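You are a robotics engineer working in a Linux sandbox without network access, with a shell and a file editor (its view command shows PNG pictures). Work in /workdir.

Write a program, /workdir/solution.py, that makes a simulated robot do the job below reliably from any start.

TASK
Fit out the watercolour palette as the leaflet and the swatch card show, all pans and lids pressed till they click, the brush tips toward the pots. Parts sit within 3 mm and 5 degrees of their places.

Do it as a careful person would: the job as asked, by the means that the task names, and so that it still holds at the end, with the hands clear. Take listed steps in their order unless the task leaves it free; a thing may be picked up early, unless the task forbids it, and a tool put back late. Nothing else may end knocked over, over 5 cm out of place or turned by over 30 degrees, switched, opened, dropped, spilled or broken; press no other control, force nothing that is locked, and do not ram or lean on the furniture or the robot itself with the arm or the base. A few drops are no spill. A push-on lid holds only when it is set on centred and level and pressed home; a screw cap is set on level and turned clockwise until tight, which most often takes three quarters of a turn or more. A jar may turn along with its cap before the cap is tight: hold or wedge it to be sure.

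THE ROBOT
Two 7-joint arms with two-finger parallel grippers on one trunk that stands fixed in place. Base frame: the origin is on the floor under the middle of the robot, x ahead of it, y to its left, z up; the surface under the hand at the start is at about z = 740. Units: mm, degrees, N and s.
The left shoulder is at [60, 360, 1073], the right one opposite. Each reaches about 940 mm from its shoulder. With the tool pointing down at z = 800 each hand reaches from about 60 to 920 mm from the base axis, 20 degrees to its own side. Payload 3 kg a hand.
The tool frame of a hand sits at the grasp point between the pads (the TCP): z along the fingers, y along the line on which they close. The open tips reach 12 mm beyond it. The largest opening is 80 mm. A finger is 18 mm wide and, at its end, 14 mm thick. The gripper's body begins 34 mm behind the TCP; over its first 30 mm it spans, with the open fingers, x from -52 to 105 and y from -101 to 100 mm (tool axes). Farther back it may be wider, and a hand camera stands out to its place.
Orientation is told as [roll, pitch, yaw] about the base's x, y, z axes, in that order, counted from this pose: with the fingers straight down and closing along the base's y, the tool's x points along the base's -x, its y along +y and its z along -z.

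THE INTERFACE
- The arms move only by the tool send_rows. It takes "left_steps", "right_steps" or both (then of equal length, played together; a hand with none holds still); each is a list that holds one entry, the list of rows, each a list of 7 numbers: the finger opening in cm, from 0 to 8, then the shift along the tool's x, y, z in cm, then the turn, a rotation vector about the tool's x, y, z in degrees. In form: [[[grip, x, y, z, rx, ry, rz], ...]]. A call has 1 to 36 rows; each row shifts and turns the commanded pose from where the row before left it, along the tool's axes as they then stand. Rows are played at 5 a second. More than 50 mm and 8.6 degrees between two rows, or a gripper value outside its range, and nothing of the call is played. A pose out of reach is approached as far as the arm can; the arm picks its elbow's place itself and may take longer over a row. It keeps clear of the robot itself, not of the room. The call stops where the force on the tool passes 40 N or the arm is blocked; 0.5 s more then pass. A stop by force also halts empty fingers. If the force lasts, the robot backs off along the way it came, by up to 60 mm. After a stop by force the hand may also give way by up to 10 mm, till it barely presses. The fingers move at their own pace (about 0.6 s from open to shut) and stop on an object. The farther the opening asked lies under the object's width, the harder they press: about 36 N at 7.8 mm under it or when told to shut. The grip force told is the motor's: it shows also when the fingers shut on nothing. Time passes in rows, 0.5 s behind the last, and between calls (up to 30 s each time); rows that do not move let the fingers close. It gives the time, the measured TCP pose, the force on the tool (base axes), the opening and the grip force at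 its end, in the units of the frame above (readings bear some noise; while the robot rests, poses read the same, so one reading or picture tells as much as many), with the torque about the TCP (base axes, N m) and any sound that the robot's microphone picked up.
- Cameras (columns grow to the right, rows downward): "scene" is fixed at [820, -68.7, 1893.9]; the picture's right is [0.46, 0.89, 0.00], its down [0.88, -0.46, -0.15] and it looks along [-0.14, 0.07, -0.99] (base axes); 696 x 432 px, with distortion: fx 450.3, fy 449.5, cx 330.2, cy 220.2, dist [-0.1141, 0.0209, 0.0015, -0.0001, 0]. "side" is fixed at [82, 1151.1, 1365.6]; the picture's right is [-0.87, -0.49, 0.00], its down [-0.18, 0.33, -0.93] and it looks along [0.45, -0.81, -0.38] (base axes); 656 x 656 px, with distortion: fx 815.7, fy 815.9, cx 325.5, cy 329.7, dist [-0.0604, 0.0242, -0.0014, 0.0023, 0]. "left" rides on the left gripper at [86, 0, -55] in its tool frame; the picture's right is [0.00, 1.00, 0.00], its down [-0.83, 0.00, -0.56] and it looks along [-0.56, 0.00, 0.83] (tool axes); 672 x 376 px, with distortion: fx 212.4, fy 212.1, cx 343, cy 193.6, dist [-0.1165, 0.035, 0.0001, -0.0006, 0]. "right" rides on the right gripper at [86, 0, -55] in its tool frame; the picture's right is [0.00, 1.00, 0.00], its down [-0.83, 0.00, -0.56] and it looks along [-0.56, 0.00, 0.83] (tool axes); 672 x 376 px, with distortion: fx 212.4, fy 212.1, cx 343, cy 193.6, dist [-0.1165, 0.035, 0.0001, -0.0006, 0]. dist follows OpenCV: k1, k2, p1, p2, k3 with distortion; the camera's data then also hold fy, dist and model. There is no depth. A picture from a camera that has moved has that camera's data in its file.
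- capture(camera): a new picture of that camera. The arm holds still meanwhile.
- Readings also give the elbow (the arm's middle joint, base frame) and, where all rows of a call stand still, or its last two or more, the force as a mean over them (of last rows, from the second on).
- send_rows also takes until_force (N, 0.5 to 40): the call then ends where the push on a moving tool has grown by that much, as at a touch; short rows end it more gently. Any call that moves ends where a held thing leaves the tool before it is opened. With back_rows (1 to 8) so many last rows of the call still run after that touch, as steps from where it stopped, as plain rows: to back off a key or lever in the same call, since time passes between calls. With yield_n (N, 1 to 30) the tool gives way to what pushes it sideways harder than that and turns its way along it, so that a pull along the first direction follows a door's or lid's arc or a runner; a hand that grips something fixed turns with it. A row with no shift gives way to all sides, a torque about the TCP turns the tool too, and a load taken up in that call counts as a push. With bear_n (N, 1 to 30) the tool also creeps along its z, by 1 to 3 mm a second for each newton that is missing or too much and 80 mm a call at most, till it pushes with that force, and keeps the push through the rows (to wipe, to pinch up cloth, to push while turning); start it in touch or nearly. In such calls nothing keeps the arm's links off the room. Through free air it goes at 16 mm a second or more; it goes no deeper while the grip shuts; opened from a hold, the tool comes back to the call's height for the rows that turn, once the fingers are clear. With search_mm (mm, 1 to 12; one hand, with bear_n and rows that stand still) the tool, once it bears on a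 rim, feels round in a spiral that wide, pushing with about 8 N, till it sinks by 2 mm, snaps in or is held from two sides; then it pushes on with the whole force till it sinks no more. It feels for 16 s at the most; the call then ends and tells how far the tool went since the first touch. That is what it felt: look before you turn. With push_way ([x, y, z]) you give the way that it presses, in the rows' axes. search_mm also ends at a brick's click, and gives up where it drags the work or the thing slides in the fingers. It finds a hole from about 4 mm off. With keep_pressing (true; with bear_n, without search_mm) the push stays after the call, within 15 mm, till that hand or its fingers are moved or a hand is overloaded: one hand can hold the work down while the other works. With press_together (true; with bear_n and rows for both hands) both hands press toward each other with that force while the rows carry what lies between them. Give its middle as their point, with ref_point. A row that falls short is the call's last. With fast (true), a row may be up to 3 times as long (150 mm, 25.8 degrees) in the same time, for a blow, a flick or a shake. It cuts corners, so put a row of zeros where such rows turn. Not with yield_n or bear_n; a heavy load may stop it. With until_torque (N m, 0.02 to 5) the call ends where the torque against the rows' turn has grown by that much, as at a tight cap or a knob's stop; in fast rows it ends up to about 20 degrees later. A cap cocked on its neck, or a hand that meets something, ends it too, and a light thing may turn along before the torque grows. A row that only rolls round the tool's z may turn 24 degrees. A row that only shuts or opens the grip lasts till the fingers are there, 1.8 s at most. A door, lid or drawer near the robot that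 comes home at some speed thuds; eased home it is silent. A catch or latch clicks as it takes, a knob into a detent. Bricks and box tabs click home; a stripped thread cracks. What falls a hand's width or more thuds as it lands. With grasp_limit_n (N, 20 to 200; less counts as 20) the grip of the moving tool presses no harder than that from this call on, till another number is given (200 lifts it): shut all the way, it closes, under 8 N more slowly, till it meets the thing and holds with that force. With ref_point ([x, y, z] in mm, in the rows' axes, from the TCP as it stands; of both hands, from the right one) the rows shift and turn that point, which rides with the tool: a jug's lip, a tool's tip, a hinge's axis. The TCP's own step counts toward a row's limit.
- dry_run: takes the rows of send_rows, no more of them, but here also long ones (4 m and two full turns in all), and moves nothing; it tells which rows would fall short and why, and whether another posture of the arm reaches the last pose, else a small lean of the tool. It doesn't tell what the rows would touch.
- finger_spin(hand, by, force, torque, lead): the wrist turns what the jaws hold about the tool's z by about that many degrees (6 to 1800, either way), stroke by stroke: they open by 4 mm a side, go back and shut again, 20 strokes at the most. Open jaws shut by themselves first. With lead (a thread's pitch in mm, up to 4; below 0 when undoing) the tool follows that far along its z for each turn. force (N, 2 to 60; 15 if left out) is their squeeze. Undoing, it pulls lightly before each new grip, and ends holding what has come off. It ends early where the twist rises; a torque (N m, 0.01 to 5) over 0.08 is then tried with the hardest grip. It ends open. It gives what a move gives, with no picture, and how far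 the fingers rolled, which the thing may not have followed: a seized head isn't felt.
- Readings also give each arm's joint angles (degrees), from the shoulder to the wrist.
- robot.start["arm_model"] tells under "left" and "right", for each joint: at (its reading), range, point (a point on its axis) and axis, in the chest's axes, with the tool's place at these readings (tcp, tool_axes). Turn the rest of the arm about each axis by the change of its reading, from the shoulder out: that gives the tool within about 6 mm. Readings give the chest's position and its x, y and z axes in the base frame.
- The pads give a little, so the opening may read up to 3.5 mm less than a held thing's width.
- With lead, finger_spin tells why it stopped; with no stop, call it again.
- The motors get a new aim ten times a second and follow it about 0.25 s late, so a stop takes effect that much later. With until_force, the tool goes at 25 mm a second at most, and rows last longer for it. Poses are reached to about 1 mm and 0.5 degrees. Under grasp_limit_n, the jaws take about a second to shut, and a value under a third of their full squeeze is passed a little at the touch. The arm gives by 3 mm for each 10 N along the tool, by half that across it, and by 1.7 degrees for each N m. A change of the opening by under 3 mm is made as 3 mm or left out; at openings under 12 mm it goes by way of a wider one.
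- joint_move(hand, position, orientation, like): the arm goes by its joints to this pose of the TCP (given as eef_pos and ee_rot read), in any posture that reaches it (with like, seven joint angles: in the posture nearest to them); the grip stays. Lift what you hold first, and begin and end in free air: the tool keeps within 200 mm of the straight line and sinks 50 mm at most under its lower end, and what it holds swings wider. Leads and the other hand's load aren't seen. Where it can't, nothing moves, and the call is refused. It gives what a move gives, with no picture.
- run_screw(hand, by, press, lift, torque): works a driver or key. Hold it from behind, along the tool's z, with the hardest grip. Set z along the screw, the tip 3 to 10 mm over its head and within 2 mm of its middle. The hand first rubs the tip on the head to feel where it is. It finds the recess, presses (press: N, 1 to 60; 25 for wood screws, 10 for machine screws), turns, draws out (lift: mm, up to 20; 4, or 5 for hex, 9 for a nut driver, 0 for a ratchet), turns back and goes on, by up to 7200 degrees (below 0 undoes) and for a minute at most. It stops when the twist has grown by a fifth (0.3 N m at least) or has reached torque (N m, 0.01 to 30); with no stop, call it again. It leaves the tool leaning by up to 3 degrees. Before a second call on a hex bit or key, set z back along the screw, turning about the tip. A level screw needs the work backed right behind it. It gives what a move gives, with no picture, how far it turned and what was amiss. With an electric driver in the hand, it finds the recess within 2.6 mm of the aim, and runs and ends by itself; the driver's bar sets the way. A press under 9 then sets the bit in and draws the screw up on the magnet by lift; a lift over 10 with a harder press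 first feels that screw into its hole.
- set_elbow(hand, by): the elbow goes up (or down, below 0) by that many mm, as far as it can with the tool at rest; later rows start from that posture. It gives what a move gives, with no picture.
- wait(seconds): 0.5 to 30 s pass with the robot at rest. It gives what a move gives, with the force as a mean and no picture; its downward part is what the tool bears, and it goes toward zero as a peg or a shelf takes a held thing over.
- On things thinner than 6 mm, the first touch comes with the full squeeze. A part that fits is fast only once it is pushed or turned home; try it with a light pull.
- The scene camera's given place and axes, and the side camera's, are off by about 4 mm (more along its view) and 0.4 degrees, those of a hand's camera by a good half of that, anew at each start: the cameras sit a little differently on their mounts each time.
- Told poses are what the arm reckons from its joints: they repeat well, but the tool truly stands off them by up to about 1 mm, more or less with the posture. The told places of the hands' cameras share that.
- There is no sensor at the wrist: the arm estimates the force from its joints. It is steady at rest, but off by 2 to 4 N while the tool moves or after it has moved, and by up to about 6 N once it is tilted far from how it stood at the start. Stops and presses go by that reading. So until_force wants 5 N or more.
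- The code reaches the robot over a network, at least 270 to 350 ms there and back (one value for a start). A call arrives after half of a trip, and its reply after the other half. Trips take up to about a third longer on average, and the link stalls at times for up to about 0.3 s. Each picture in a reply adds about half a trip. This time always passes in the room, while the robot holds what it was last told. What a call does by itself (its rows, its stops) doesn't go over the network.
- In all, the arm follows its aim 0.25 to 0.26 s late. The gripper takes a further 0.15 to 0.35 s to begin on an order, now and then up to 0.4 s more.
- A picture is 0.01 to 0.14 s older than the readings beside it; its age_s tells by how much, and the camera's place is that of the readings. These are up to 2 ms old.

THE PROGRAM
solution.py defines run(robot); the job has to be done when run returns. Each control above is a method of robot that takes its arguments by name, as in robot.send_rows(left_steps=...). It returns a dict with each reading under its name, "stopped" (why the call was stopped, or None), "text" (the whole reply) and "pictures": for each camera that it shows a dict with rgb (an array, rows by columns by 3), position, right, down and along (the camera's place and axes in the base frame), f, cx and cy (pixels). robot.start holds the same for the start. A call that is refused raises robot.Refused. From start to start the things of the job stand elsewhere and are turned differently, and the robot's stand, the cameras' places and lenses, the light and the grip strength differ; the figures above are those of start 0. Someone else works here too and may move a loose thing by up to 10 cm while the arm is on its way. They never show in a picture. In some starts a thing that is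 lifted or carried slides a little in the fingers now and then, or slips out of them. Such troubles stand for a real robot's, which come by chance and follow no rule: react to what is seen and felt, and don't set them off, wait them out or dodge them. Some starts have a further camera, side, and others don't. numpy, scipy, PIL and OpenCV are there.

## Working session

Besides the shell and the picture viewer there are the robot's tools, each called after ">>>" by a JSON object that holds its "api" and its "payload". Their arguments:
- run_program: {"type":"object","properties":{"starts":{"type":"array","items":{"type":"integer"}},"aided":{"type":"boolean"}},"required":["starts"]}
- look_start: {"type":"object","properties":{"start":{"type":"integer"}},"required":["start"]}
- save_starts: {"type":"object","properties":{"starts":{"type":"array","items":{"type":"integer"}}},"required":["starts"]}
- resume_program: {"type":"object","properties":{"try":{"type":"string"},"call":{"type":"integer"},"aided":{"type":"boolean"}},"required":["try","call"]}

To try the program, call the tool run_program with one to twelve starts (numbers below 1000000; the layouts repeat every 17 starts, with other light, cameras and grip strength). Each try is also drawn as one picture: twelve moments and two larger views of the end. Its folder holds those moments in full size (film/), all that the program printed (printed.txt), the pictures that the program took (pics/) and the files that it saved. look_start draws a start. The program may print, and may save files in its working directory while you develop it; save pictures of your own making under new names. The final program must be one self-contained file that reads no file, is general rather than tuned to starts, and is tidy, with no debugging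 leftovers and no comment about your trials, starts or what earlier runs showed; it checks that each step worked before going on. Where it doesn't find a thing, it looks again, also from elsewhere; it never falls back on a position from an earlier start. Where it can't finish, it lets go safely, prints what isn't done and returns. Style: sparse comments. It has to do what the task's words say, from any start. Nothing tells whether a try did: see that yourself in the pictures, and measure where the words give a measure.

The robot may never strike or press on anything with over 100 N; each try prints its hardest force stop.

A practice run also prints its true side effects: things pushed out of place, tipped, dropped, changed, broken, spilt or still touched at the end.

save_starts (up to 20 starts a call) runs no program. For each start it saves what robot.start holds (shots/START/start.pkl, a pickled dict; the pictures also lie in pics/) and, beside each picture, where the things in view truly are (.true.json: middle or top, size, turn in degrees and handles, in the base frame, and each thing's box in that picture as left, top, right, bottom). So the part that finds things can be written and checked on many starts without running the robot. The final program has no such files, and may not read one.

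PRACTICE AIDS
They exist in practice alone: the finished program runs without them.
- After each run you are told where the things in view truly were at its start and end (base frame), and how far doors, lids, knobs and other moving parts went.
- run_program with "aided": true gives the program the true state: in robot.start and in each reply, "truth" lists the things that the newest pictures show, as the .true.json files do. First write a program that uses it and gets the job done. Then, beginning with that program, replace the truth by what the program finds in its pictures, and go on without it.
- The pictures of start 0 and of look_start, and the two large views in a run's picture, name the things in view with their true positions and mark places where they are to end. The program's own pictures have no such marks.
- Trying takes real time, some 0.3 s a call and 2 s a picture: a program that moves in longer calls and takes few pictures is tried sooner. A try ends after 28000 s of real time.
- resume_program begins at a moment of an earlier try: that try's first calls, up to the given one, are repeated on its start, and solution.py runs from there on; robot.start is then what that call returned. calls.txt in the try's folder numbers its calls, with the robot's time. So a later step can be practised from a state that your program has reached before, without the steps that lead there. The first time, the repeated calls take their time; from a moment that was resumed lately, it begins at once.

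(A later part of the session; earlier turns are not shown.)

```bash
cd /workdir && cat src/3_fit.py src/4_find.py
```

```text
class Trace:
    """How strong an edge one picture has at each offset across each visible point of an outline."""
    STEP = 0.25

    def __init__(self, view, outline, pose, reach):
        points, tangents = placed(outline[:, :3], pose), outline[:, 3:6] @ axes_of(pose).T
        rays = view.origin - points
        facing = outline[:, 6] * np.einsum('ij,ij->i', np.cross(tangents, axes_of(pose)[:, 2]), rays) / np.linalg.norm(rays, axis=1)
        pixels = view.project(points)
        ways = view.project(points + 0.2 * tangents) - pixels
        keep = view.sees(pixels) & (facing >= 0)
        self.view, self.outline, self.points, self.pixels = view, outline[keep], outline[keep, :3], pixels[keep]
        ways = ways[keep] / np.linalg.norm(ways[keep], axis=1, keepdims=True)
        self.normals = ways[:, ::-1] * [1, -1]
        self.offsets = np.arange(-reach, reach + 0.01, self.STEP)
        self.strength = np.zeros((len(ways), len(self.offsets)), np.float32)
        if len(ways):
            across = self.pixels[:, None] + self.normals[:, None] * self.offsets[:, None]
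            samples = [view.pick(view.image, across + ways[:, None] * k, cv2.INTER_CUBIC) for k in (-1.2, 0, 1.2)]
            profile = sum(samples) / 3
            slope = cv2.GaussianBlur(np.gradient(profile, self.STEP, axis=1), (7, 1), 1.3)
            slant = (samples[2] - samples[0]) / 2.4
            bright = self.outline[:, 7:8]
            strength = np.where(bright, bright * slope.mean(2), np.sqrt((slope ** 2).mean(2)))
            strength -= 0.5 * cv2.GaussianBlur(np.sqrt((slant ** 2).mean(2)), (7, 1), 1.5)
            level = profile.mean((1, 2))[:, None]
            self.strength = np.maximum(strength, 0) * glare_gain(level) / (level + 30) * view.sees(across)
        self.rows = np.arange(len(ways))

    def shifts(self, pose):
        return np.einsum('ij,ij->i', self.view.project(placed(self.points, pose)) - self.pixels, self.normals)

    def support(self, shifts):
        cells = np.clip(np.rint((shifts - self.offsets[0]) / self.STEP).astype(int), 0, len(self.offsets) - 1)
        strength = self.strength[self.rows, cells]
        return strength / (strength + 0.04)

    def nearest(self, shifts, width):
        """The offset of the likeliest edge for each point, and its weight."""
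        s = self.strength
        peak = np.zeros(s.shape, bool)
        peak[:, 1:-1] = (s[:, 1:-1] > s[:, :-2]) & (s[:, 1:-1] >= s[:, 2:]) & (s[:, :-2] > 0) & (s[:, 2:] > 0)
        likely = peak * s ** 2 / (s ** 2 + 0.025 ** 2) / (1 + ((self.offsets - shifts[:, None]) / width) ** 2) ** 2
        best = np.clip(likely.argmax(1), 1, len(self.offsets) - 2)
        before, at, after = (s[self.rows, best + k] for k in (-1, 0, 1))
        offsets = self.offsets[best] + self.STEP * np.clip((after - before) / (4 * at - 2 * before - 2 * after + 1e-9), -0.5, 0.5)
        return offsets, likely[self.rows, best]


def settle(traces, shifts, values, prior, spread, widest=2.5):
    """Robust least squares of the values that move the outlines; shifts(values) lists them for each trace."""
    free = np.flatnonzero(spread)
    base = shifts(values)
    slopes = np.stack([np.concatenate(shifts(values + 0.02 * np.eye(len(values))[i])) - np.concatenate(base) for i in free], 1) / 0.02
    splits = np.cumsum([len(b) for b in base])[:-1]
    base, change = np.concatenate(base), np.zeros(len(free))
    stiffness = 1 / np.asarray(spread, float)[free] ** 2
    for width in np.maximum(widest * 0.8 ** np.arange(7), 1.0):
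        found = [t.nearest(s, width) for t, s in zip(traces, np.split(base + slopes @ change, splits))]
        offsets, weights = (np.concatenate(part) for part in zip(*found))
        weighted = slopes.T * weights
        change = np.linalg.solve(weighted @ slopes + np.diag(stiffness), weighted @ (offsets - base) + stiffness * (prior - values)[free])
    values = values.copy()
    values[free] += change
    return values


def fit(views, outline, pose, spread, search=None, also=()):
    """The pose that lays an outline on the pictures' edges, and the share of it that they bear out, the poorer way.

    Spread tells how far each number of the pose may be off. Search is a range along the thing's x and y, and of its yaw,
    that is tried throughout. Also lists further pairs of a view and an outline.
    """
    pose, pairs = np.array(pose, float), [(view, outline) for view in views] + list(also)
    if not pairs:
        return pose, 0.0
    if search:
        size = np.linalg.norm(outline[:, :2], axis=1).max()
        fine = max(0.7, max(search[:2]) / 12)
        steps = box(*(np.linspace(-r, r, 1 + 2 * int(np.ceil(r * k / fine))) for r, k in zip(search, (1, 1, np.radians(size)))))
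        steps[:, :2] = steps[:, :2] @ turn(pose[3])[:2, :2].T
        score = np.zeros(len(steps))
        for view, rows in pairs:
            pixels = view.focal[0] / np.linalg.norm(view.origin - pose[:3]) * (max(search[:2]) + np.radians(size * search[2]))
            trace = Trace(view, rows[::1 + len(rows) // 300], pose, 3 + round(pixels))
            slopes = np.stack([trace.shifts(pose + np.eye(6)[i]) for i in (0, 1, 3)])
            score += trace.support(steps @ slopes).sum(1)
        pose[[0, 1, 3]] += steps[score.argmax()]
    prior = pose.copy()
    for _ in range(2):
        traces = [Trace(view, rows, pose, 4) for view, rows in pairs]
        pose = settle(traces, lambda p: [t.shifts(p) for t in traces], pose, prior, spread)
    weights = np.concatenate([t.nearest(t.shifts(pose), 1.5)[1] for t in traces])
    lengthwise = np.abs(np.concatenate([t.outline[:, 4] for t in traces])) < 0.7
    return pose, min(float(weights[way].sum()) / max(way.sum(), 12) for way in (lengthwise, ~lengthwise))


def calibrate(views, palette, known):
    """Corrects each hand's camera mount and told place, so that all views agree on the palette."""
    values, prior = np.concatenate([palette, *known.values()]), np.concatenate([palette, np.zeros(18)])
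    spread = np.array([20, 20, 0, 5, 0, 0] + 2 * [0.6, 0.6, 1.0, 0.1, 0.1, 0.1, 0.3, 0.3, 0.15])

    def mounts(values):
        return dict(zip(HANDS, values[6:].reshape(2, 9)))

    def shifts(values):
        for trace in traces:
            trace.view.remount(mounts(values)[trace.view.hand])
        return [trace.shifts(values[:6]) for trace in traces]

    plate = rectangle(0, 0, PLATE, 285, 180, 5, 0, 1)
    for outline, reach in ((plate, 10), (plate, 6), (PALETTE, 4), (PALETTE, 4)):
        traces = [Trace(view, outline, values[:6], reach) for view in views]
        values = settle(traces, shifts, values, prior, spread, 0.6 * reach)
        shifts(values)
    return values[:6], mounts(values)


LOW, HIGH = (310, -630), (950, 630)


def turned_support(plan, outline, yaw):
    return plan.support(outline[:, :3] @ turn(yaw).T, outline[:, 3:6] @ turn(yaw).T)


def best_turn(scores, yaws):
    best, which = None, None
    for yaw, score in zip(yaws, scores):
        best, which = (score, np.full(score.shape, yaw, np.float32)) if best is None else (np.maximum(best, score), np.where(score > best, yaw, which))
    return best, which


def peaks(score, least, apart, most):
    score = np.array(score, np.float32)
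    cells = []
    while len(cells) < most and score.max() > least:
        cells.append(np.unravel_index(score.argmax(), score.shape))
        cv2.circle(score, (int(cells[-1][1]), int(cells[-1][0])), apart, least - 1, -1)
    return cells


def find_palette(views):
    plan = Map(views, LOW, HIGH, TABLE + PLATE + 1, 3.0)
    yaws = np.arange(0, 180, 2.0)
    plate = rectangle(0, 0, 0, 286, 181, 3)
    score, yaw = best_turn((turned_support(plan, plate, a) for a in yaws), yaws)
    fits = [fit(views, PALETTE, pose_at(*plan.grid[cell][:2], TABLE, yaw[cell] + half), (5, 5, 0, 2, 0, 0), (3, 3, 1.2))
            for cell in peaks(score, 0.1, 10, 2) for half in (0, 180)]
    return max(fits, key=lambda f: f[1], default=(None, 0))


def contrast_pairs(name):
    """Pairs of points in a stand's face, the first paler than the second: those above each other, those side by side."""
    width, length = STANDS[name]
    above = [((y, up + 6 * way), (y, up - 8 * way)) for y in np.linspace(-0.46, 0.46, 9) * width for up, way in ((0, 1), (length, -1))]
    beside = [((s * (width / 2 - 5), up), (s * (width / 2 + 8), up)) for s in (-1, 1) for up in np.linspace(0.1, 0.9, 6) * length]
    if name == 'card':
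        swatches = {c: (37.8 * (2.5 - i % 6), 104 - 61 * (i // 6)) for i, c in enumerate(COLOURS)}
        above += [((y, up + 27 * way), (y, up + 12 * way)) for y, up in swatches.values() for way in (-1, 1)]
        beside += 2 * [(swatches[a], swatches[b]) for a, b in (('pink', 'red'), ('pink', 'purple'), ('beige', 'green'),
                                                              ('beige', 'brown'), ('grey', 'brown'), ('grey', 'black'))]
    return [pairs[..., :1] * [0, 1, 0] + pairs[..., 1:] * SLOPE + 2 * UP for pairs in (np.array(above), np.array(beside))]


def find_stand(views, name):
    step, rim = 5.0, 56
    xs, ys = np.arange(700 - step * rim, 1080 + step * rim, step), np.arange(-500 - step * rim, 700 + step * rim, step)
    groups = contrast_pairs(name)
    whites = [np.where(v.free, cv2.GaussianBlur(v.log.min(2), (0, 0), 0.8), np.nan) for v in views]
    layers = {}
    for z in np.unique(np.vstack(groups)[..., 2]):
        grid = np.stack(np.meshgrid(xs, ys, [TABLE + z], indexing='ij'), -1)[:, :, 0]
        pixels = [v.project(grid) for v in views]
        layers[z] = np.stack([np.where(v.sees(p), v.pick(w, p), np.nan) for v, w, p in zip(views, whites, pixels)])

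    def seen(point):
        i, j = np.rint(point[:2] / step).astype(int) + rim
        return layers[point[2]][:, i:i + len(xs) - 2 * rim, j:j + len(ys) - 2 * rim]

    def contrast(yaw):
        means = [np.mean([np.nansum(np.clip(seen(a) - seen(b), -0.12, 0.12), 0) for a, b in pairs @ turn(yaw).T], 0) for pairs in groups]
        return np.min(means, 0) + np.mean(means, 0) / 2

    yaws = np.arange(-40, 41, 2.0)
    score, yaw = best_turn(map(contrast, yaws), yaws)
    outline = polygon(stand_corners(*STANDS[name]), 6, 0, 1)
    by_hand = [v for v in views if v.hand]
    fits = [fit(by_hand, outline, pose_at(xs[i + rim], ys[j + rim], TABLE, yaw[i, j]), (5, 5, 0, 2, 0, 0), (9, 12, 2))
            for i, j in peaks(score, 0, 8, 6)]
    return max(fits, key=lambda f: f[1], default=(None, 0))


def nearest_views(views, place, count):
    seeing = [v for v in views if v.sees(v.project(np.array([[place]]))).all()]
    return sorted(seeing, key=lambda v: -v.sharpness(place))[:count]


def closed_support(plan, pieces, yaw=0.0):
    """High only where every piece of an outline has its edge."""
    supports = np.stack([turned_support(plan, piece, yaw) for piece in pieces])
    return (supports.min(0) + supports.mean(0)) / 2


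def brush_support(plan, yaw):
    """Two long edges that lead to a tip browner than what is round it."""
    brown = plan.colour[..., 0] - plan.colour[..., 2]
    tip, *others = (plan.mean(brown, box(range(start, start + 15, 2), (y,), (0,)) @ turn(yaw).T)
                    for start, y in ((83, 0), (83, 11), (83, -11), (59, 0)))
    sides = closed_support(plan, [edge((-65, y, 0), (95, y, 0), 2) for y in (-5, 5)], yaw)
    return np.minimum(sides, 2 * (tip - np.max(others, 0)))


def candidates(views, kind, low, high, foot, most):
    plan = Map(views, low, high, foot + (5 if kind is BRUSH else kind.height), 2.0 if kind is BRUSH else 1.0)
    if kind is BRUSH:
        yaws = np.arange(0, 360, 4.0)
        scores = (brush_support(plan, yaw) for yaw in yaws)
    elif kind.period == 180:
        corners = (kind.body.max(0) - 0.5) * [(-1, -1, 0), (1, -1, 0), (1, 1, 0), (-1, 1, 0)]
        yaws = np.arange(0, 180, 7.5)
        scores = (closed_support(plan, [edge(corners[i - 1], corners[i], 1) for i in range(4)], yaw) for yaw in yaws)
    else:
        yaws, scores = [0.0], [closed_support(plan, np.split(circle(0, 0, 0, 22.3 if kind is LID else 19, 120), 4))]
    score, yaw = best_turn(scores, yaws)
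    return [(pose_at(*plan.grid[cell][:2], foot, yaw[cell]), score[cell]) for cell in peaks(score, 0.08, 10, most)]


def note_colour(part, view):
    """Weighs the part's tint against each colour, allowing for shade and for colours washed out by the sun."""
    patch, around = (view.project(placed(points, part.pose)) for points in (part.kind.patch, part.kind.around))
    patch, around = patch[view.sees(patch)], around[view.sees(around)]
    if len(patch) < 12 or len(around) < 8:
        return
    colour, table = np.median(view.pick(view.image, patch), 0), view.pick(view.log, around) - WHITE * part.astray
    uneven, glare = table.mean(1).std(), np.clip((colour.max() - 150) / 80, 0, 1)
    tints, wash = part.kind.tints[:, None], np.geomspace(0.1, 1.4, 30)[:, None]
    off = np.log(colour + 14) - np.median(table, 0) - wash * (tints + 0.5 * (1 - wash) * (tints.max(2, keepdims=True) > 0.3))
    misfit = (3 * off.var(2) / (0.05 + 0.15 * uneven + 0.04 * glare) ** 2 + 2 * np.log1p((off.mean(2) / (0.1 + uneven)) ** 2)
              + (np.log(wash[:, 0]) / (0.2 + 0.8 * glare)) ** 2)
    part.looks.append((min(view.sharpness(part.pose[:3]), 1.0) * (1 - 0.7 * glare), 3 * np.log1p(misfit.min(1) / 3)))


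def note_hue(pan, view):
    """The hand shades a held pan, so that its most vivid pixels show a hue that the sun may have hidden."""
    points = np.vstack([PAN.patch, box((-9, 9), range(-9, 10, 2), range(7, 13))])
    pixels = view.pick(view.log, view.project(placed(points, pan.pose))) - np.median(view.log[::8, ::8], (0, 1))
    vivid = np.median(pixels[np.argsort(-pixels.var(1))[:len(pixels) // 6]], 0)
    wash = np.geomspace(0.4, 1.3, 12)[:, None]
    misfit = 3 * (vivid - wash * PAN.tints[:, None]).var(2) / 0.11 ** 2 + (np.log(wash[:, 0] / 0.9) / 0.3) ** 2
    pan.looks.append((1.2, 3 * np.log1p(misfit.min(1) / 3)))
    note('    hue', pan.colour, COLOURS[misfit.min(1).argmin()], vivid)  #D


def overlap(part, other):
    return cv2.intersectConvexConvex(*(cv2.convexHull(p.hull()[:, :2].astype(np.float32)) for p in (part, other)))[0]


def ways_to_lie(kind, fallen):
    """Pairs of a kind, as it stands or tumbled, and the height of its foot."""
    ways = [(kind, 0)] + [(kind, REST)] * (kind is BRUSH)
    if fallen:
        ways += product([kind], (6, PLATE, WALL, 19, 24))
        ways += product([PAN_ON_SIDE, PAN_FACE_DOWN] * (kind is PAN), (0, PLATE, WALL, 24))
    return ways


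def sightings(views, kind, low, high, foot, wanted):
    """What looks like a part of this kind, each with how sure it is to be of one of the wanted colours."""
    found = []
    for pose, support in candidates(views, kind, low, high, foot, 12 + 4 * wanted.sum() + 8 * (foot > TABLE + REST)):
        near = nearest_views(views, pose[:3], 4)
        turning = {180: 5, 360: 2}.get(kind.period, 0)
        pose, share = fit(near, kind.outline, pose, (2, 2, 0, turning, 0, 0), (8 if kind is BRUSH else 3, 3, turning / 2))
        part = Part(kind, pose)
        for view in near:
            note_colour(part, view)
        if part.looks:
            found.append((support + share - 0.05 * part.misfits()[wanted].min(), part))
            part.dbg = np.round([support, share, part.misfits()[wanted].min()], 2)  #D
    return found
```

```bash
cd /workdir && cat src/5_arms.py src/6_room.py
```

```text
class Trouble(Exception):
    """A step did not go as planned."""


def side_of(hand):
    return 1 if hand == 'left' else -1


def shoulder(hand):
    return np.array([60.0, 360.0 * side_of(hand), 1073.0])


def parked(hand):
    return np.array([600.0, 540.0 * side_of(hand), 920.0, 0.0, 0.0, 0.0])


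def raised(stance, by):
    return stance + (0, 0, by, 0, 0, 0)


def mid_yaw(hand, stance):
    """The yaw at which the last joint stands in the middle of its range. A stance is the TCP's place, yaw, lean and roll."""
    x, y, _ = stance[:3] - shoulder(hand)
    return np.degrees(np.arctan2(y, x)) - 45 * side_of(hand)


def unwound(hand, stance):
    middle = mid_yaw(hand, stance)
    return np.array([*stance[:3], middle + wrap(stance[3] - middle), *stance[4:]])


def strain(hand, stance):
    """How near a stance is to the limits of the arm; infinite beyond them."""
    flange = stance[:3] - 210 * tool_axes(*stance[3:])[:, 2]
    out = flange - shoulder(hand)
    stretch = np.hypot(np.hypot(*out[:2]) - 88, out[2])
    twist = abs(wrap(stance[3] - mid_yaw(hand, flange)))
    if not 235 < stretch < 704 or twist > 154 or stance[0] + stance[1] * side_of(hand) < 10:
        return np.inf
    return max(stretch - 670, 0) / 8 + max(twist - 120, 0) / 15


def even_steps(stances, pace):
    """Stances along a way, as far apart as one row may go."""
    steps = np.diff(stances, axis=0)
    marks = np.cumsum([0, *np.maximum(np.linalg.norm(steps[:, :3], axis=1) / pace, np.linalg.norm(steps[:, 3:], axis=1) / 7.8)])
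    wanted = np.linspace(0, marks[-1], int(marks[-1]) + 2)[1:]
    return np.stack([np.interp(wanted, marks, column) for column in np.transpose(stances)], 1)


class Arms:
    """Moves the hands through stances in the calibrated frame, and keeps track of what they were last told."""

    def __init__(self, robot):
        self.robot, self.reading = robot, robot.start
        self.mounts = {hand: np.zeros(9) for hand in HANDS}
        self.slack = {hand: np.zeros(3) for hand in HANDS}
        self.aims = {hand: self.told(hand) for hand in HANDS}
        self.openings = {hand: min(self.width(hand), 80.0) for hand in HANDS}
        self.cramped = dict.fromkeys(HANDS, False)
        self.clicked = False

    def told(self, hand):
        axes = Rotation.from_euler('xyz', self.reading[f'{hand}_ee_rot'], degrees=True).as_matrix() @ DOWN
        return self.reading[f'{hand}_eef_pos'] + self.slack[hand], axes

    def tool(self, hand):
        place, axes = self.told(hand)
        return place + self.mounts[hand][6:], axes

    def stance(self, hand, aimed=False):
        place, axes = self.aims[hand] if aimed else self.told(hand)
        angles = Rotation.from_matrix(axes @ DOWN).as_euler('ZYX', degrees=True) * (1, -1, 1)
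        return unwound(hand, np.array([*(place + self.mounts[hand][6:]), *angles]))

    def width(self, hand):
        return float(self.reading[f'{hand}_width'])

    def picture(self, camera):
        return self.robot.capture(camera=camera)['pictures'][camera]

    def view(self, hand, picture=None, wider=0.0):
        """The camera's told place is steadier than the tool's, so the tool's is taken from it."""
        picture = picture or self.picture(hand)
        place, axes = self.told(hand)
        self.slack[hand] = self.slack[hand] + picture['position'] - axes @ CAMERA - place
        note('      slack', hand, picture.get('call'), self.slack[hand], 'aim off', self.told(hand)[0] - self.aims[hand][0])  #D
        self.aims[hand] = self.told(hand)
        return View(picture, self.mounts[hand], hand, self.tool(hand), self.width(hand) + wider)

    def play(self, hand, rows, **options):
        for first in range(0, len(rows), 36):
            steps = [[self.openings[hand] / 10, *map(float, row)] for row in rows[first:first + 36]]
            try:
                self.reading = self.robot.send_rows(**{f'{hand}_steps': [steps]}, **options)
            except self.robot.Refused as refusal:
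                raise Trouble(str(refusal)) from None
            heard = ' '.join(line for line in self.reading['text'].split('\n') if line.startswith('heard'))
            self.clicked = 'snap' in heard or self.clicked and 'pop' not in heard
            note_call(self, hand, options)  #D
            stopped = self.reading['stopped']
            if stopped:
                self.aims[hand] = self.told(hand)
                expected = self.openings[hand] > 0 if 'left the tool' in stopped else 'search_mm' in options
                if not expected:
                    raise Trouble(stopped)

    def move(self, hand, goal, pace=45.0, via=(), **options):
        goal = unwound(hand, goal)
        for between in (via, ()):
            (place, axes), rows = self.aims[hand], []
            for stance in even_steps([self.stance(hand, aimed=True), *between, goal], pace):
                next_place, next_axes = stance[:3] - self.mounts[hand][6:], tool_axes(*stance[3:])
                rows.append([*(axes.T @ (next_place - place) / 10), *turn_between(axes, next_axes)])
                place, axes = next_place, next_axes
            self.play(hand, rows + [np.zeros(6)], **options)
            reached, turned = self.aims[hand] = self.told(hand)
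            miss, twist = reached - place, turn_between(axes, turned)
            note('      move', hand, goal, 'miss', miss, twist)  #D
            if np.linalg.norm(miss) < 4 and np.linalg.norm(twist) < 3:
                self.aims[hand] = place + miss / 3, axes @ rotation(twist / 3)
                return
        self.cramped[hand] = True
        raise Trouble('the hand fell short')

    def reach(self, hand, goal, pace=45.0):
        if np.abs(unwound(hand, goal) - self.stance(hand, aimed=True)).max() > 1:
            self.move(hand, goal, pace)

    def rise(self, hand, z, pace=25.0):
        stance = self.stance(hand, aimed=True)
        self.reach(hand, raised(stance, z - stance[2]), pace)

    def twisted(self, hand):
        """The upper arm creeps round over many moves, and would end at the shoulder's limits."""
        return self.cramped[hand] or abs(self.reading[f'{hand}_joint angles'][2]) > 45

    def straighten(self, hand):
        """Parks the arm by its joints, in an easy posture."""
        like = [18 * side_of(hand), 15, 0, 123, 0, 42, 18 * side_of(hand)]
        try:
            self.reading = self.robot.joint_move(hand=hand, position=parked(hand)[:3].tolist(), orientation=[0, 0, 0], like=like)
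        except self.robot.Refused as refusal:
            print(f'the {hand} arm stays as it is: {refusal}')
        note('straightened', hand, self.reading[f'{hand}_joint angles'])  #D
        self.aims[hand], self.cramped[hand] = self.told(hand), False

    def grip(self, hand, opening):
        self.openings[hand] = opening
        self.play(hand, np.zeros((3, 6)))
        if np.linalg.norm(self.aims[hand][0] - self.told(hand)[0]) > 1.5:
            self.aims[hand] = self.told(hand)

    def bear(self, hand, force, **options):
        """Creeps straight down, or eases up, till the hand pushes with that force."""
        way = [float(c) for c in -self.told(hand)[1][2]]
        self.play(hand, np.zeros((8, 6)), bear_n=force, push_way=way, **(options or {'yield_n': 2}))
        self.aims[hand] = self.told(hand)
        note('      bear', force, options, self.stance(hand), self.reading[f'{hand}_contact_force'], self.clicked)  #D

def hand_points(opening):
    """The underside of a hand, in its tool frame."""
    points = [box(np.linspace(-32, 32, 5), np.linspace(-101, 101, 15), (-34,)), box((-32, 32), (-101, -50, 50, 101), (-110,)),
              box((70, 88, 106), (-18, 0, 18), (-40, -90)), box((-52,), (-20, 0, 20), (-45, -110)), rings(-150, 65), rings(-260, 65)]
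    for side in (-1, 1):
        points += [box(np.linspace(-half, half, 4), side * (opening / 2 + np.array(out)), (z,))
                   for half, out, z in ((9, (0, 7, 14), 12.7), (11, (16, 22), -10), (12, (16, 28), -21))]
    return np.vstack(points)


def block(pose, x, y, half_x, half_y, top, radius=0.0):
    """An upright prism with round corners, in the axes of a pose."""
    return (*(turn(pose[3]) @ (x, y, 0) + pose[:3])[:2], pose[3], half_x, half_y, radius, pose[2] + top)


def part_block(part):
    low, high = part.kind.body.min(0), part.kind.body.max(0)
    top = part.hull()[:, 2].max() - part.pose[2]
    if part.kind in (POT, LID):
        return block(part.pose, 0, 0, 0, 0, top, high[0])
    return block(part.pose, (low[0] + high[0]) / 2, 0, (high[0] - low[0]) / 2, high[1], top)


def palette_blocks(pose):
    return ([block(pose, 0, 0, 145, 92, PLATE), block(pose, -48.5, 25.5, 83, 46, WALL)]
            + [block(pose, u, v, 0, 0, RING, 24) for u, v in RINGS.values()]
            + [block(pose, u + along, v, 5, 9, CLIP) for u, v in CLIPS.values() for along in (-41, 41)])


def rest_blocks(brush):
    return [block(brush, 3, 0, 55, 12, 6 - REST)] + [block(brush, along, 0, 6, 9, 8) for along in (-41, 41)]


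def stand_blocks(pose, width, length):
    depth = length * SLOPE[0]
    return [block(pose, (x + depth) / 2 + 20, 0, (depth - x) / 2 + 20, width / 2, min(x + 5, depth) / np.tan(0.5) + 4, 3)
            for x in np.arange(0, depth, 5)]


def gaps(points, blocks):
    """For each point and block, how far the point lies beside the block, and how far above it."""
    dx, dy = points[:, :1] - blocks[:, 0], points[:, 1:2] - blocks[:, 1]
    c, s = np.cos(np.radians(blocks[:, 2])), np.sin(np.radians(blocks[:, 2]))
    beside = np.hypot(np.maximum(np.abs(dx * c + dy * s) - blocks[:, 3], 0), np.maximum(np.abs(dy * c - dx * s) - blocks[:, 4], 0))
    return beside - blocks[:, 5], points[:, 2:] - blocks[:, 6]


def at_stance(points, stance):
    return points @ tool_axes(*stance[3:]).T + stance[:3]


def awkwardness(hand, stance, opening, blocks, least=1.0):
    """Grows as the arm nears its limits and the hand nears other things; infinite where it cannot stand so."""
    cost = strain(hand, stance)
    if cost < np.inf:
        beside, above = gaps(at_stance(hand_points(opening), stance), blocks)
        room = np.maximum(beside, 2.5 * above + 1.5).min(0)
        cost += (np.clip(least + 8 - room, 0, None) ** 2).sum() / 12 if room.min() > least else np.inf
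    return cost


def drawn_in(hand, stance, radius):
    out = stance[:2] - shoulder(hand)[:2]
    return np.array([*(shoulder(hand)[:2] + out * min(1, radius / np.linalg.norm(out))), *stance[2:]])


def best_way(hand, start, goal, points, blocks, lowest):
    """The stances of a way from over start to over goal, in reach and just high enough for the points to clear everything."""
    ways = []
    for radius, detour in ((np.inf, 0), (680, 20), (600, 30), (520, 40)):
        corners = np.array([start, drawn_in(hand, start, radius), drawn_in(hand, goal, radius), goal]) * (1, 1, 0, 1, 1, 1)
        stances, needs = np.vstack([corners[0], even_steps(corners, 15)]), []
        for stance in stances:
            beside, above = gaps(at_stance(points, stance), blocks)
            needs.append(max(8 - above[beside < 14].min(), lowest))
        needs[0], needs[-1] = max(needs[0], start[2]), max(needs[-1], goal[2])
        apart = np.abs(np.arange(len(needs))[:, None] - np.arange(len(needs)))
        stances[:, 2] = (needs - 12 * np.maximum(apart - 1, 0)).max(1)
        ways.append((stances[:, 2].max() + detour + 100 * sum(strain(hand, stance) == np.inf for stance in stances), stances))
    return min(ways, key=lambda way: way[0])[1]


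def look_stance(place, distance, yaw, lean):
    """Puts a place a little under the middle of the hand camera's picture, clear of the fingers."""
    axes = tool_axes(yaw, lean, 0)
    return np.array([*(place - axes @ (CAMERA + distance * np.array([-0.45, 0, 0.89]))), yaw, lean, 0])


@dataclass
class Grasp:
    hand: str
    turn: float       # the tool's yaw less the part's
    lean: float
    roll: float       # only for a brush, which may turn about its axis on the way
    width: float
    gap: float = OPEN          # how much wider the fingers open for it
    higher: float = 0.0
    goal: np.ndarray = None    # the pose that it is carried to

    def resembles(self, other):
        return (self.hand, self.lean, self.roll) == (other.hand, other.lean, other.roll) and abs(wrap(self.turn - other.turn)) < 40

    def stance(self, kind, pose):
        axes = tool_axes(pose[3] + self.turn, self.lean, self.roll)
        touch = (max(kind.grip - kind.height, -10) + 12.7) / 2
        height = max(pose[2] + kind.grip + self.higher, TABLE + 14.4) + 9 * abs(axes[2, 0]) - 12.7 * (1 + axes[2, 2])
        return np.array([*(pose[:2] - touch * axes[:2, 2]), height, pose[3] + self.turn, self.lean, self.roll])


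def grasps(part, blocks, leans, crosswise=False):
    """Each way to take a part where it lies, with its cost. Crosswise lets in those with which it cannot be put in its place."""
    kind, found = part.kind, []
    turns = range(0, 360, 15 if kind in (POT, LID) else 90 if crosswise and kind.period == 180 else 180)
    cramped = product((OPEN, 5), (0, 3)) if part.astray else [(OPEN, 0)]
    for hand, turned, lean, roll, (gap, higher) in product(HANDS, turns, leans, (0, 8, -8, 16, -16) if kind is BRUSH else (0,), cramped):
        grasp = Grasp(hand, turned, lean, roll, 2 * kind.body[:, 0 if kind.period == 180 and turned % 180 else 1].max(), gap, higher)
        cost = awkwardness(hand, grasp.stance(kind, part.pose), grasp.width + gap, blocks)
        if cost < np.inf and not any(grasp.resembles(other) for other in part.barred):
            found.append((cost + (abs(lean) + abs(roll)) / 3 + OPEN - gap + 2 * higher, grasp))
    return sorted(found, key=lambda f: f[0])


def rolling_stance(pose, turned, lean, height):
    """The fingertips hold a pan by its ends, with its middle at that height over the table."""
    return np.array([*(pose[:3] + UP * height - 17 * tool_axes(pose[3] + turned, lean, 0)[:, 2]), pose[3] + turned, lean, 0])


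def rolling_grasp(part, blocks):
    """The grasp with which a tumbled pan can best be rolled over where it lies, if there is one."""
    options = []
    for hand, turned in product(HANDS, (0, 180)):
        stances = [rolling_stance(part.pose, turned, lean, height) for lean, height in zip(ROLLING, (8, 14))]
        cost = sum(awkwardness(hand, stance, 30 + OPEN, blocks[1:], 6) for stance in stances)
        options.append((cost + abs(wrap(part.pose[3] + turned)) / 90, Grasp(hand, turned, ROLLING[0], 0, 30)))
    cost, grasp = min(options, key=lambda option: option[0])
    return grasp if cost < 4 else None


def straight_move(part, goal, middle, blocks, leans):
    """The best grasp that serves both to take a part and to put it in its place, if there is one."""
    kind, takes, best = part.kind, grasps(part, blocks, leans), (np.inf, None)
    for hand, lean in sorted({(grasp.hand, grasp.lean) for _, grasp in takes}):
        puts = {}
        for yaw in range(0, 360, min(kind.period, 180)):
            put = Grasp(hand, yaw, lean, 0, 2 * kind.body[:, 1].max())
            stance = put.stance(kind, goal)
            aside = np.linalg.norm((at_stance(CAMERA, stance) - middle)[:2])
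            missed = sum(hand == other and abs(wrap(stance[3] - angle)) < 30 for other, angle in part.misses)
            puts[yaw] = awkwardness(hand, stance, put.width + kind.release, blocks) + aside / 40 + 5 * missed, unwound(hand, stance)[3]
        for (cost, grasp), (yaw, (more, ending)) in product(takes, puts.items()):
            if (grasp.hand, grasp.lean) == (hand, lean) and (yaw - grasp.turn) % kind.period == 0:
                cost += more + abs(ending - unwound(hand, grasp.stance(kind, part.pose))[3]) / 90
                if cost < best[0]:
                    best = cost, replace(grasp, goal=goal + np.array([0, 0, 0, yaw - grasp.turn, 0, 0]))
    return best[1]


def free_spots(kind, grasp, near, blocks):
    """Poses on the bare table in which this grasp can leave a part, the nearest first."""
    places = box(range(400, 741, 30), range(-420, 421, 30), (TABLE,))
    room = gaps(places, blocks[1:])[0].min(1)
    for i in np.argsort(np.linalg.norm(places - near[:3], axis=1) - np.minimum(room, 70)):
        for turned in (0, 30, -30, 60, -60, 90, -90, 135, -135, 180) if room[i] > 38 else ():
            pose = pose_at(*places[i], near[3] + turned)
            if (gaps(placed(kind.outline[::5, :3], pose), blocks[1:])[0].min() > 18
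                    and awkwardness(grasp.hand, replace(grasp, roll=0, higher=0).stance(kind, pose), grasp.width + OPEN, blocks) < 5):
                yield pose


def plan_move(part, goal, middle, blocks):
    """A grasp that brings a part to its place or rolls it over, or else takes it to a spot from which another grasp does."""
    def last_move(part):
        return rolling_grasp(part, blocks) if part.kind.quarters else straight_move(part, goal, middle, blocks, leans)

    for leans in ((0, 10, -10, 20) if part.kind is BRUSH else (0,), (10, 20)):
        grasp = None if part.astray else last_move(part)
        if grasp:
            return grasp
        halfway = np.array([*(part.pose[:3] + goal[:3]) / 2, part.pose[3]])
        for _, grasp in grasps(part, blocks, (0, 10, 20, -10, -20, -35), crosswise=True)[:4]:
            for spot in islice(free_spots(part.kind, grasp, halfway, blocks), 400 if part.kind.quarters else 150):
                if last_move(Part(part.kind, spot)):
                    return replace(grasp, goal=spot)
    return None
```

```bash
cd /workdir && cat src/7_bench.py
```

```text
class Bench:
    """What is known of the table, and the ways to learn more."""

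    def __init__(self, robot):
        self.arms = Arms(robot)
        self.palette, self.stands, self.parts = None, [], []
        self.fixtures = [block(pose_at(0, 0), 0, 0, 5000, 5000, 0)]
        self.palette_moved, self.leads, self.phantoms, self.reserve = False, [], [], []

    def blocks(self, *but):
        palette = [] if self.palette is None else palette_blocks(self.palette)
        return np.array(self.fixtures + palette + [part_block(p) for p in self.parts if p not in but])

    def blocks_in_flight(self, load=None):
        """Things get moved, so an empty hand allows for a pot anywhere. A load is kept lower, lest it fall far."""
        return np.vstack([self.blocks(load), block(pose_at(0, 0), 0, 0, 5000, 5000, RING if load else POT.height)])

    def park(self, hand):
        try:
            self.fly(hand, parked(hand))
        except Trouble:
            if not self.arms.cramped[hand] or self.arms.stance(hand)[2] < TABLE + 90:
                raise
        if self.arms.twisted(hand):
            self.arms.straighten(hand)

    def travel(self, hand, goal, load=None):
        """Goes up, over and down; load is the part in the hand. The other hand gets out of the way first."""
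        for each in HANDS:
            if np.linalg.norm(self.arms.stance(each) - parked(each)) > 20 if each != hand else self.arms.twisted(hand) and not load:
                self.park(each)
        self.fly(hand, goal, load)

    def fly(self, hand, goal, load=None):
        arms = self.arms
        start, goal = arms.stance(hand, aimed=True), unwound(hand, goal)
        points = hand_points(max(arms.openings[hand], arms.width(hand)))
        if load:
            place, axes = arms.tool(hand)
            points = np.vstack([points, (placed(load.kind.outline[::4, :3] * (1, 1, 0), load.pose) - place) @ axes])
        way = best_way(hand, start, goal, points, self.blocks_in_flight(load), TABLE if load else goal[2])
        if np.abs(goal - start)[[0, 1, 3, 4, 5]].max() > 1:
            arms.reach(hand, way[0], 25)
            arms.move(hand, way[-1], 35 if load else 48, way[1:-1])
        arms.reach(hand, goal, 25)

    def look_at(self, place, distance, yaw, hands=HANDS, slant=-20):
        """A view of a place, from as near to that yaw and lean as a hand can get. At the least lean it is from straight above."""
        blocks, options = self.blocks_in_flight(), []
        for hand, turned, lean, farther in product(hands, range(-150, 181, 30), (-20, -5, 10, 25), (0, 50)):
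            stance = look_stance(np.array([*place[:2], TABLE + 12]), distance + farther, yaw + turned, lean)
            cost = awkwardness(hand, stance, 80, blocks, 10) + abs(turned) / 30 + abs(lean - slant) / 5 + farther / 20
            options.append((cost + abs(place[1] - self.arms.stance(hand)[1]) / 300, hand, stance))
        cost, hand, stance = min(options, key=lambda o: o[0])
        if cost == np.inf:
            return []
        self.travel(hand, stance)
        return [self.arms.view(hand)]

    def look_round(self, place, distance):
        return [view for yaw in (-60, 60) for view in self.look_at(place, distance, yaw)]

    def look_closely(self, place):
        """From above, and slantwise from two sides, which tells heights."""
        return [view for yaw, slant in ((-70, 10), (0, -20), (70, 10)) for view in self.look_at(place, 160, yaw, slant=slant)]

    def sweep(self, nearer=0):
        """Views of the table from high up."""
        views = []
        for hand in HANDS:
            self.arms.openings[hand] = 80.0
            for x, y in ((480, 130), (630, 130), (630, 390), (480, 390)):
                self.travel(hand, np.array([x - nearer, (y - nearer) * side_of(hand), 920, 0, -15, 0]))
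                views.append(self.arms.view(hand))
        self.park(hand)
        return views

    def find_large(self, name, find, views):
        """Adds further views while the thing is not found in those at hand."""
        for nearer, least in ((0, 0.25), (40, 0.2), (80, 0.12)):
            views += self.sweep(nearer) if nearer else []
            pose, share = find(views)
            note(name, pose, share)  #D
            if share > least:
                return pose
        raise Trouble(f'the {name} is not to be seen')

    def survey(self):
        arms = self.arms
        first = [arms.view(hand, arms.robot.start['pictures'][hand]) for hand in HANDS]
        views = self.sweep()
        scene = View(arms.picture('scene'), np.zeros(9))
        self.palette = self.find_large('palette', find_palette, views)
        self.calibrate(views, first)
        for name, size in STANDS.items():
            pose = self.find_large(name, lambda more: find_stand([scene] + first + more, name), views)
            self.stands.append(placed(stand_corners(*size), pose))
            self.fixtures += stand_blocks(pose, *size)
            for view in (scene, *first, *views):
                view.cover(self.stands[-1])
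        for _ in range(3):
            for hand, yaw in product(HANDS, (70, -90, -170)):
                views += self.look_at(self.palette, 200, yaw * side_of(hand), (hand,))
            if fit(views[-3:], PALETTE, self.palette, (3, 3, 1, 1, 0, 0), (6, 6, 1))[1] > 0.2:
                break
            views = self.sweep()
            self.palette = self.find_large('palette', find_palette, views)
        self.calibrate(views)
        for y in (-460, -240, -20, 200, 420):
            views += self.look_at((790, y), 240, 90 if y < 0 else -90)
        self.take_in(views, LOW, HIGH)
        self.note_rest()
        self.search_all()

    def calibrate(self, views, others=()):
        self.palette, self.arms.mounts = calibrate(views, self.palette, self.arms.mounts)
        for view in (*views, *others):
            view.remount(self.arms.mounts[view.hand])
        note('calibrated', self.palette, *self.arms.mounts.values())  #D

    def home(self, part, palette=None):
        palette = self.palette if palette is None else palette
        return pose_at(*placed((*part.kind.places[part.colour], part.kind.seat), palette), palette[3])

    def fit_palette(self, views, search=None):
        """Its pose in these views, with the height and tilt that take up their errors. Pans stand in for the wells they hide."""
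        pans = [part for part in self.of_kind(PAN) if part.done]
        tops = [PAN.outline[PAN.outline[:, 2] > 0][::2] + (*WELLS[pan.colour], PLATE, 0, 0, 0, 0, 0) for pan in pans]
        also = [(view, np.vstack(tops)) for view in self.beside(views, TABLE, *pans) if pans]
        return fit(self.beside(views, TABLE), RIMS, self.palette, (2, 2, 1, 1, 0.1, 0.1), search, also)

    def refit_palette(self, views, search=None):
        pose, share = self.fit_palette(views, search)
        note('    palette', [v.call for v in views], pose, round(share, 2))  #D
        self.palette_moved = share < 0.35
        if self.palette_moved:
            raise Trouble('the palette is not where it was')
        self.palette = pose_at(*pose[:2], TABLE, pose[3])
        for part in self.parts:
            if part.done:
                part.pose = self.home(part)
        return pose

    def locate_palette(self):
        views = self.look_round(self.palette, 260)
        pose, share = find_palette(views)
        note('palette again', pose, share)  #D
        if share > 0.2:
            self.palette = pose_at(*pose[:3], self.palette[3] + wrap(pose[3] - self.palette[3], 180))
        self.refit_palette(views, (3, 3, 1))

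    def of_kind(self, kind):
        return [part for part in self.parts if part.kind.name == kind.name]

    def find(self, kind, colour):
        return next((part for part in self.of_kind(kind) if part.colour == colour), None)

    def lacking(self, kind):
        return len(kind.places) - len(self.of_kind(kind))

    def wanted(self, kind):
        return np.array([self.find(kind, colour) is None for colour in kind.places])

    def take_in(self, views, low, high, fallen=False):
        """Adds the lacking parts that these views show on a piece of the table; fallen ones may lie anyhow, and on anything."""
        views = [view.without(self.stands) for view in views]
        palette = placed(box((-145, 145), (-92, 92), (0, PLATE)), self.palette)
        for sure in (False,) if fallen else (True, False):
            for kind in filter(self.lacking, (BRUSH, POT, LID, PAN)):
                found = []
                for way, foot in ways_to_lie(kind, fallen):
                    clear = self.beside([view.without([palette] * (foot in (0, REST))) for view in views], TABLE + foot)
                    found += [(score - self.doubt(part, clear), part)
                              for score, part in sightings(clear, way, low, high, TABLE + foot, self.wanted(kind))]
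                self.choose(kind, found, sure)

    def choose(self, kind, found, sure):
        """Takes on the sure sightings, or else those that a close look bears out."""
        found = [(score - 0.3 * any(np.linalg.norm(part.pose[:2] - place) < 12 for place in self.phantoms), part)
                 for score, part in found if self.is_borne(part) and (len(part.looks) > 1 or not sure)]
        for _ in range(self.lacking(kind) + 5):
            found = [(score, part) for score, part in found if score > (0.85 if sure else 0.4) and not self.clashes(part)]
            if not found or not self.lacking(kind):
                break
            found.sort(key=lambda f: -f[0])
            part = found[0][1]
            note('  seen', kind.name, part.kind.quarters, part.pose[:4], round(float(found[0][0]), 2), part.dbg, self.lacking(kind))  #D
            rivals = [other for _, other in found if np.linalg.norm(other.pose[:2] - part.pose[:2]) < 12]
            found = [f for f in found if f[1] not in rivals]
            part = part if sure else self.identify(rivals)
            if part and not self.clashes(part):
                self.parts.append(part)
        self.assign(kind)

    def identify(self, rivals):
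        """Looks closely at a doubtful thing; returns the best of its rival readings, if any holds."""
        wanted = self.wanted(rivals[0].kind)
        self.phantoms.append(rivals[0].pose[:2])
        views = self.look_closely(rivals[0].pose)
        shares = [self.confirm(part, views, 4) for part in rivals]
        scores = [share - 0.05 * part.misfits()[wanted].min() - self.doubt(part, views) for share, part in zip(shares, rivals)]
        best = np.argmax(scores)
        part = rivals[best]
        part.inspected = True
        note('  identified', part.kind.quarters, part.pose, np.round(scores, 2), round(shares[best], 2), np.round(part.misfits()[wanted].min(), 2))  #D
        if scores[best] < 0.25 or shares[best] < 0.45:
            self.reserve.append((scores[best] + shares[best], part))
            return None
        self.phantoms.pop()
        return part

    def doubt(self, part, views):
        """Wells, clips and seated pans look like fallen pans; but they lie square, and a fallen thing hides what is behind it."""
        traces = [Trace(view.within(part.hull()), PALETTE, self.palette, 3) for view in views if part.astray]
        showing = [weight for trace in traces for weight in trace.nearest(0 * trace.rows, 1.2)[1]]
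        square = part.astray and part.kind.period == 180 and abs(wrap(part.pose[3] - self.palette[3], 90)) < 6
        twin = square and any(overlap(part, pan) > 380 for pan in self.of_kind(PAN))
        part.thru = round(sum(showing) / (len(showing) + 6), 2)  #D
        return sum(showing) / (len(showing) + 6) + 0.2 * square + twin

    def is_borne(self, part):
        """Something lies under it that is as high as its foot."""
        blocks = self.blocks()
        under = gaps(placed(part.kind.outline[::4, :3], part.pose), blocks)[0].min(0) < 1
        return not part.astray or part.pose[2] < blocks[under, 6].max() + 4

    def clashes(self, part):
        return any(overlap(part, other) > 20 and other.hull()[:, 2].max() > part.pose[2] + 9 for other in self.parts)

    def beside(self, views, foot, *but):
        """The views without the known parts that stand higher than that foot."""
        hulls = [part.hull() for part in self.parts if part not in but]
        return [view.without([hull for hull in hulls if hull[:, 2].max() > foot + 9]) for view in views]

    def note_rest(self):
        brushes = [part.pose for part in self.of_kind(BRUSH) if part.pose[2] > TABLE]
        for pose in brushes + [np.array([*np.mean(brushes, 0)[:3], *brushes[0][3:]])] if brushes else ():
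            self.fixtures += rest_blocks(pose)

    def confirm(self, part, views, search, least=0.3):
        """Fits a part anew. Returns the share of its outline that the pictures bear out, or 0 where that is too little."""
        turning = 0 if part.kind in (POT, LID) else 4
        views = self.beside(views, part.pose[2], part)
        loose = part.astray and len(views) > 1
        pose, share = fit(views, part.kind.outline, part.pose, (2, 2, 4 * loose, turning, 8 * loose, 8 * loose), (search, search, turning))
        note('    confirm', part.name, [v.call for v in views], pose, 'moved', (pose - part.pose)[:4], round(share, 2))  #D
        if share < least:
            return 0
        part.pose = pose
        for view in views:
            note_colour(part, view)
        return share

    def assign(self, kind):
        """Gives the loose parts of a kind the colours that fit best all in all; returns the table of misfits."""
        parts = [part for part in self.of_kind(kind) if not part.done]
        taken = [part.colour for part in self.of_kind(kind) if part.done]
        costs = np.array([part.misfits() for part in parts]).reshape(len(parts), len(kind.places)) + [1e3 * (c in taken) for c in kind.places]
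        for i, j in zip(*linear_sum_assignment(costs)):
            parts[i].colour = list(kind.places)[j]
        return parts, costs

    def settle_colours(self, kind):
        """Looks closely at each part whose colour could be swapped for another's at little cost."""
        while True:
            parts, costs = self.assign(kind)
            rows, columns = linear_sum_assignment(costs)
            doubts = []
            for i, j in zip(rows, columns):
                barred = costs.copy()
                barred[i, j] = 1e3
                doubts.append(barred[linear_sum_assignment(barred)].sum() - costs[rows, columns].sum())
            if min(doubts, default=9) < 4: note('  colours', [(p.colour, round(float(c), 1), round(float(d), 1)) for p, c, d in zip(parts, costs[rows, columns], doubts) if d < 4])  #D
            unsure = [part for part, margin in zip(parts, doubts) if margin < 3 and not part.inspected]
            if not unsure:
                return
            unsure[0].inspected = True
            if not self.confirm(unsure[0], self.look_round(unsure[0].pose, 150), 4):
                self.lose(unsure[0], 'is not where it was')

    def forget(self, part):
        self.parts.remove(part)
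        self.leads.append(part.pose[:2])

    def lose(self, part, how):
        self.forget(part)
        raise Trouble(f'the {part.name} {how}')

    def search(self):
        """Looks for the parts that are lacking: round where they were last, then all over the table."""
        if self.leads or self.palette_moved:
            self.locate_palette()
        for place in self.leads:
            if any(map(self.lacking, KINDS)):
                self.take_in(self.look_round(place, 220), np.maximum(place - 170, LOW), np.minimum(place + 170, HIGH), fallen=True)
        if self.leads:
            self.search_all(fallen=True)
        self.leads = []

    def search_all(self, fallen=False):
        for x, y in product((420, 610, 800), (-450, -150, 150, 450)):
            if any(map(self.lacking, KINDS)):
                self.take_in(self.look_round((x, y), 230), (x - 130, y - 180), (x + 130, y + 180), fallen)
        self.fall_back()

    def fall_back(self):
        """Where nothing better has turned up, the likeliest of the doubtful things is left to the fingers to try."""
        self.reserve.sort(key=lambda entry: -entry[0])
        for score, part in list(self.reserve):
            if score > 0.4 and self.lacking(part.kind) and not self.clashes(part):
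                note('  fell back on', part.kind.name, part.pose, score)  #D
                self.parts.append(part)
        self.reserve = [entry for entry in self.reserve if entry[1] not in self.parts and entry[0] > 0.4]
```

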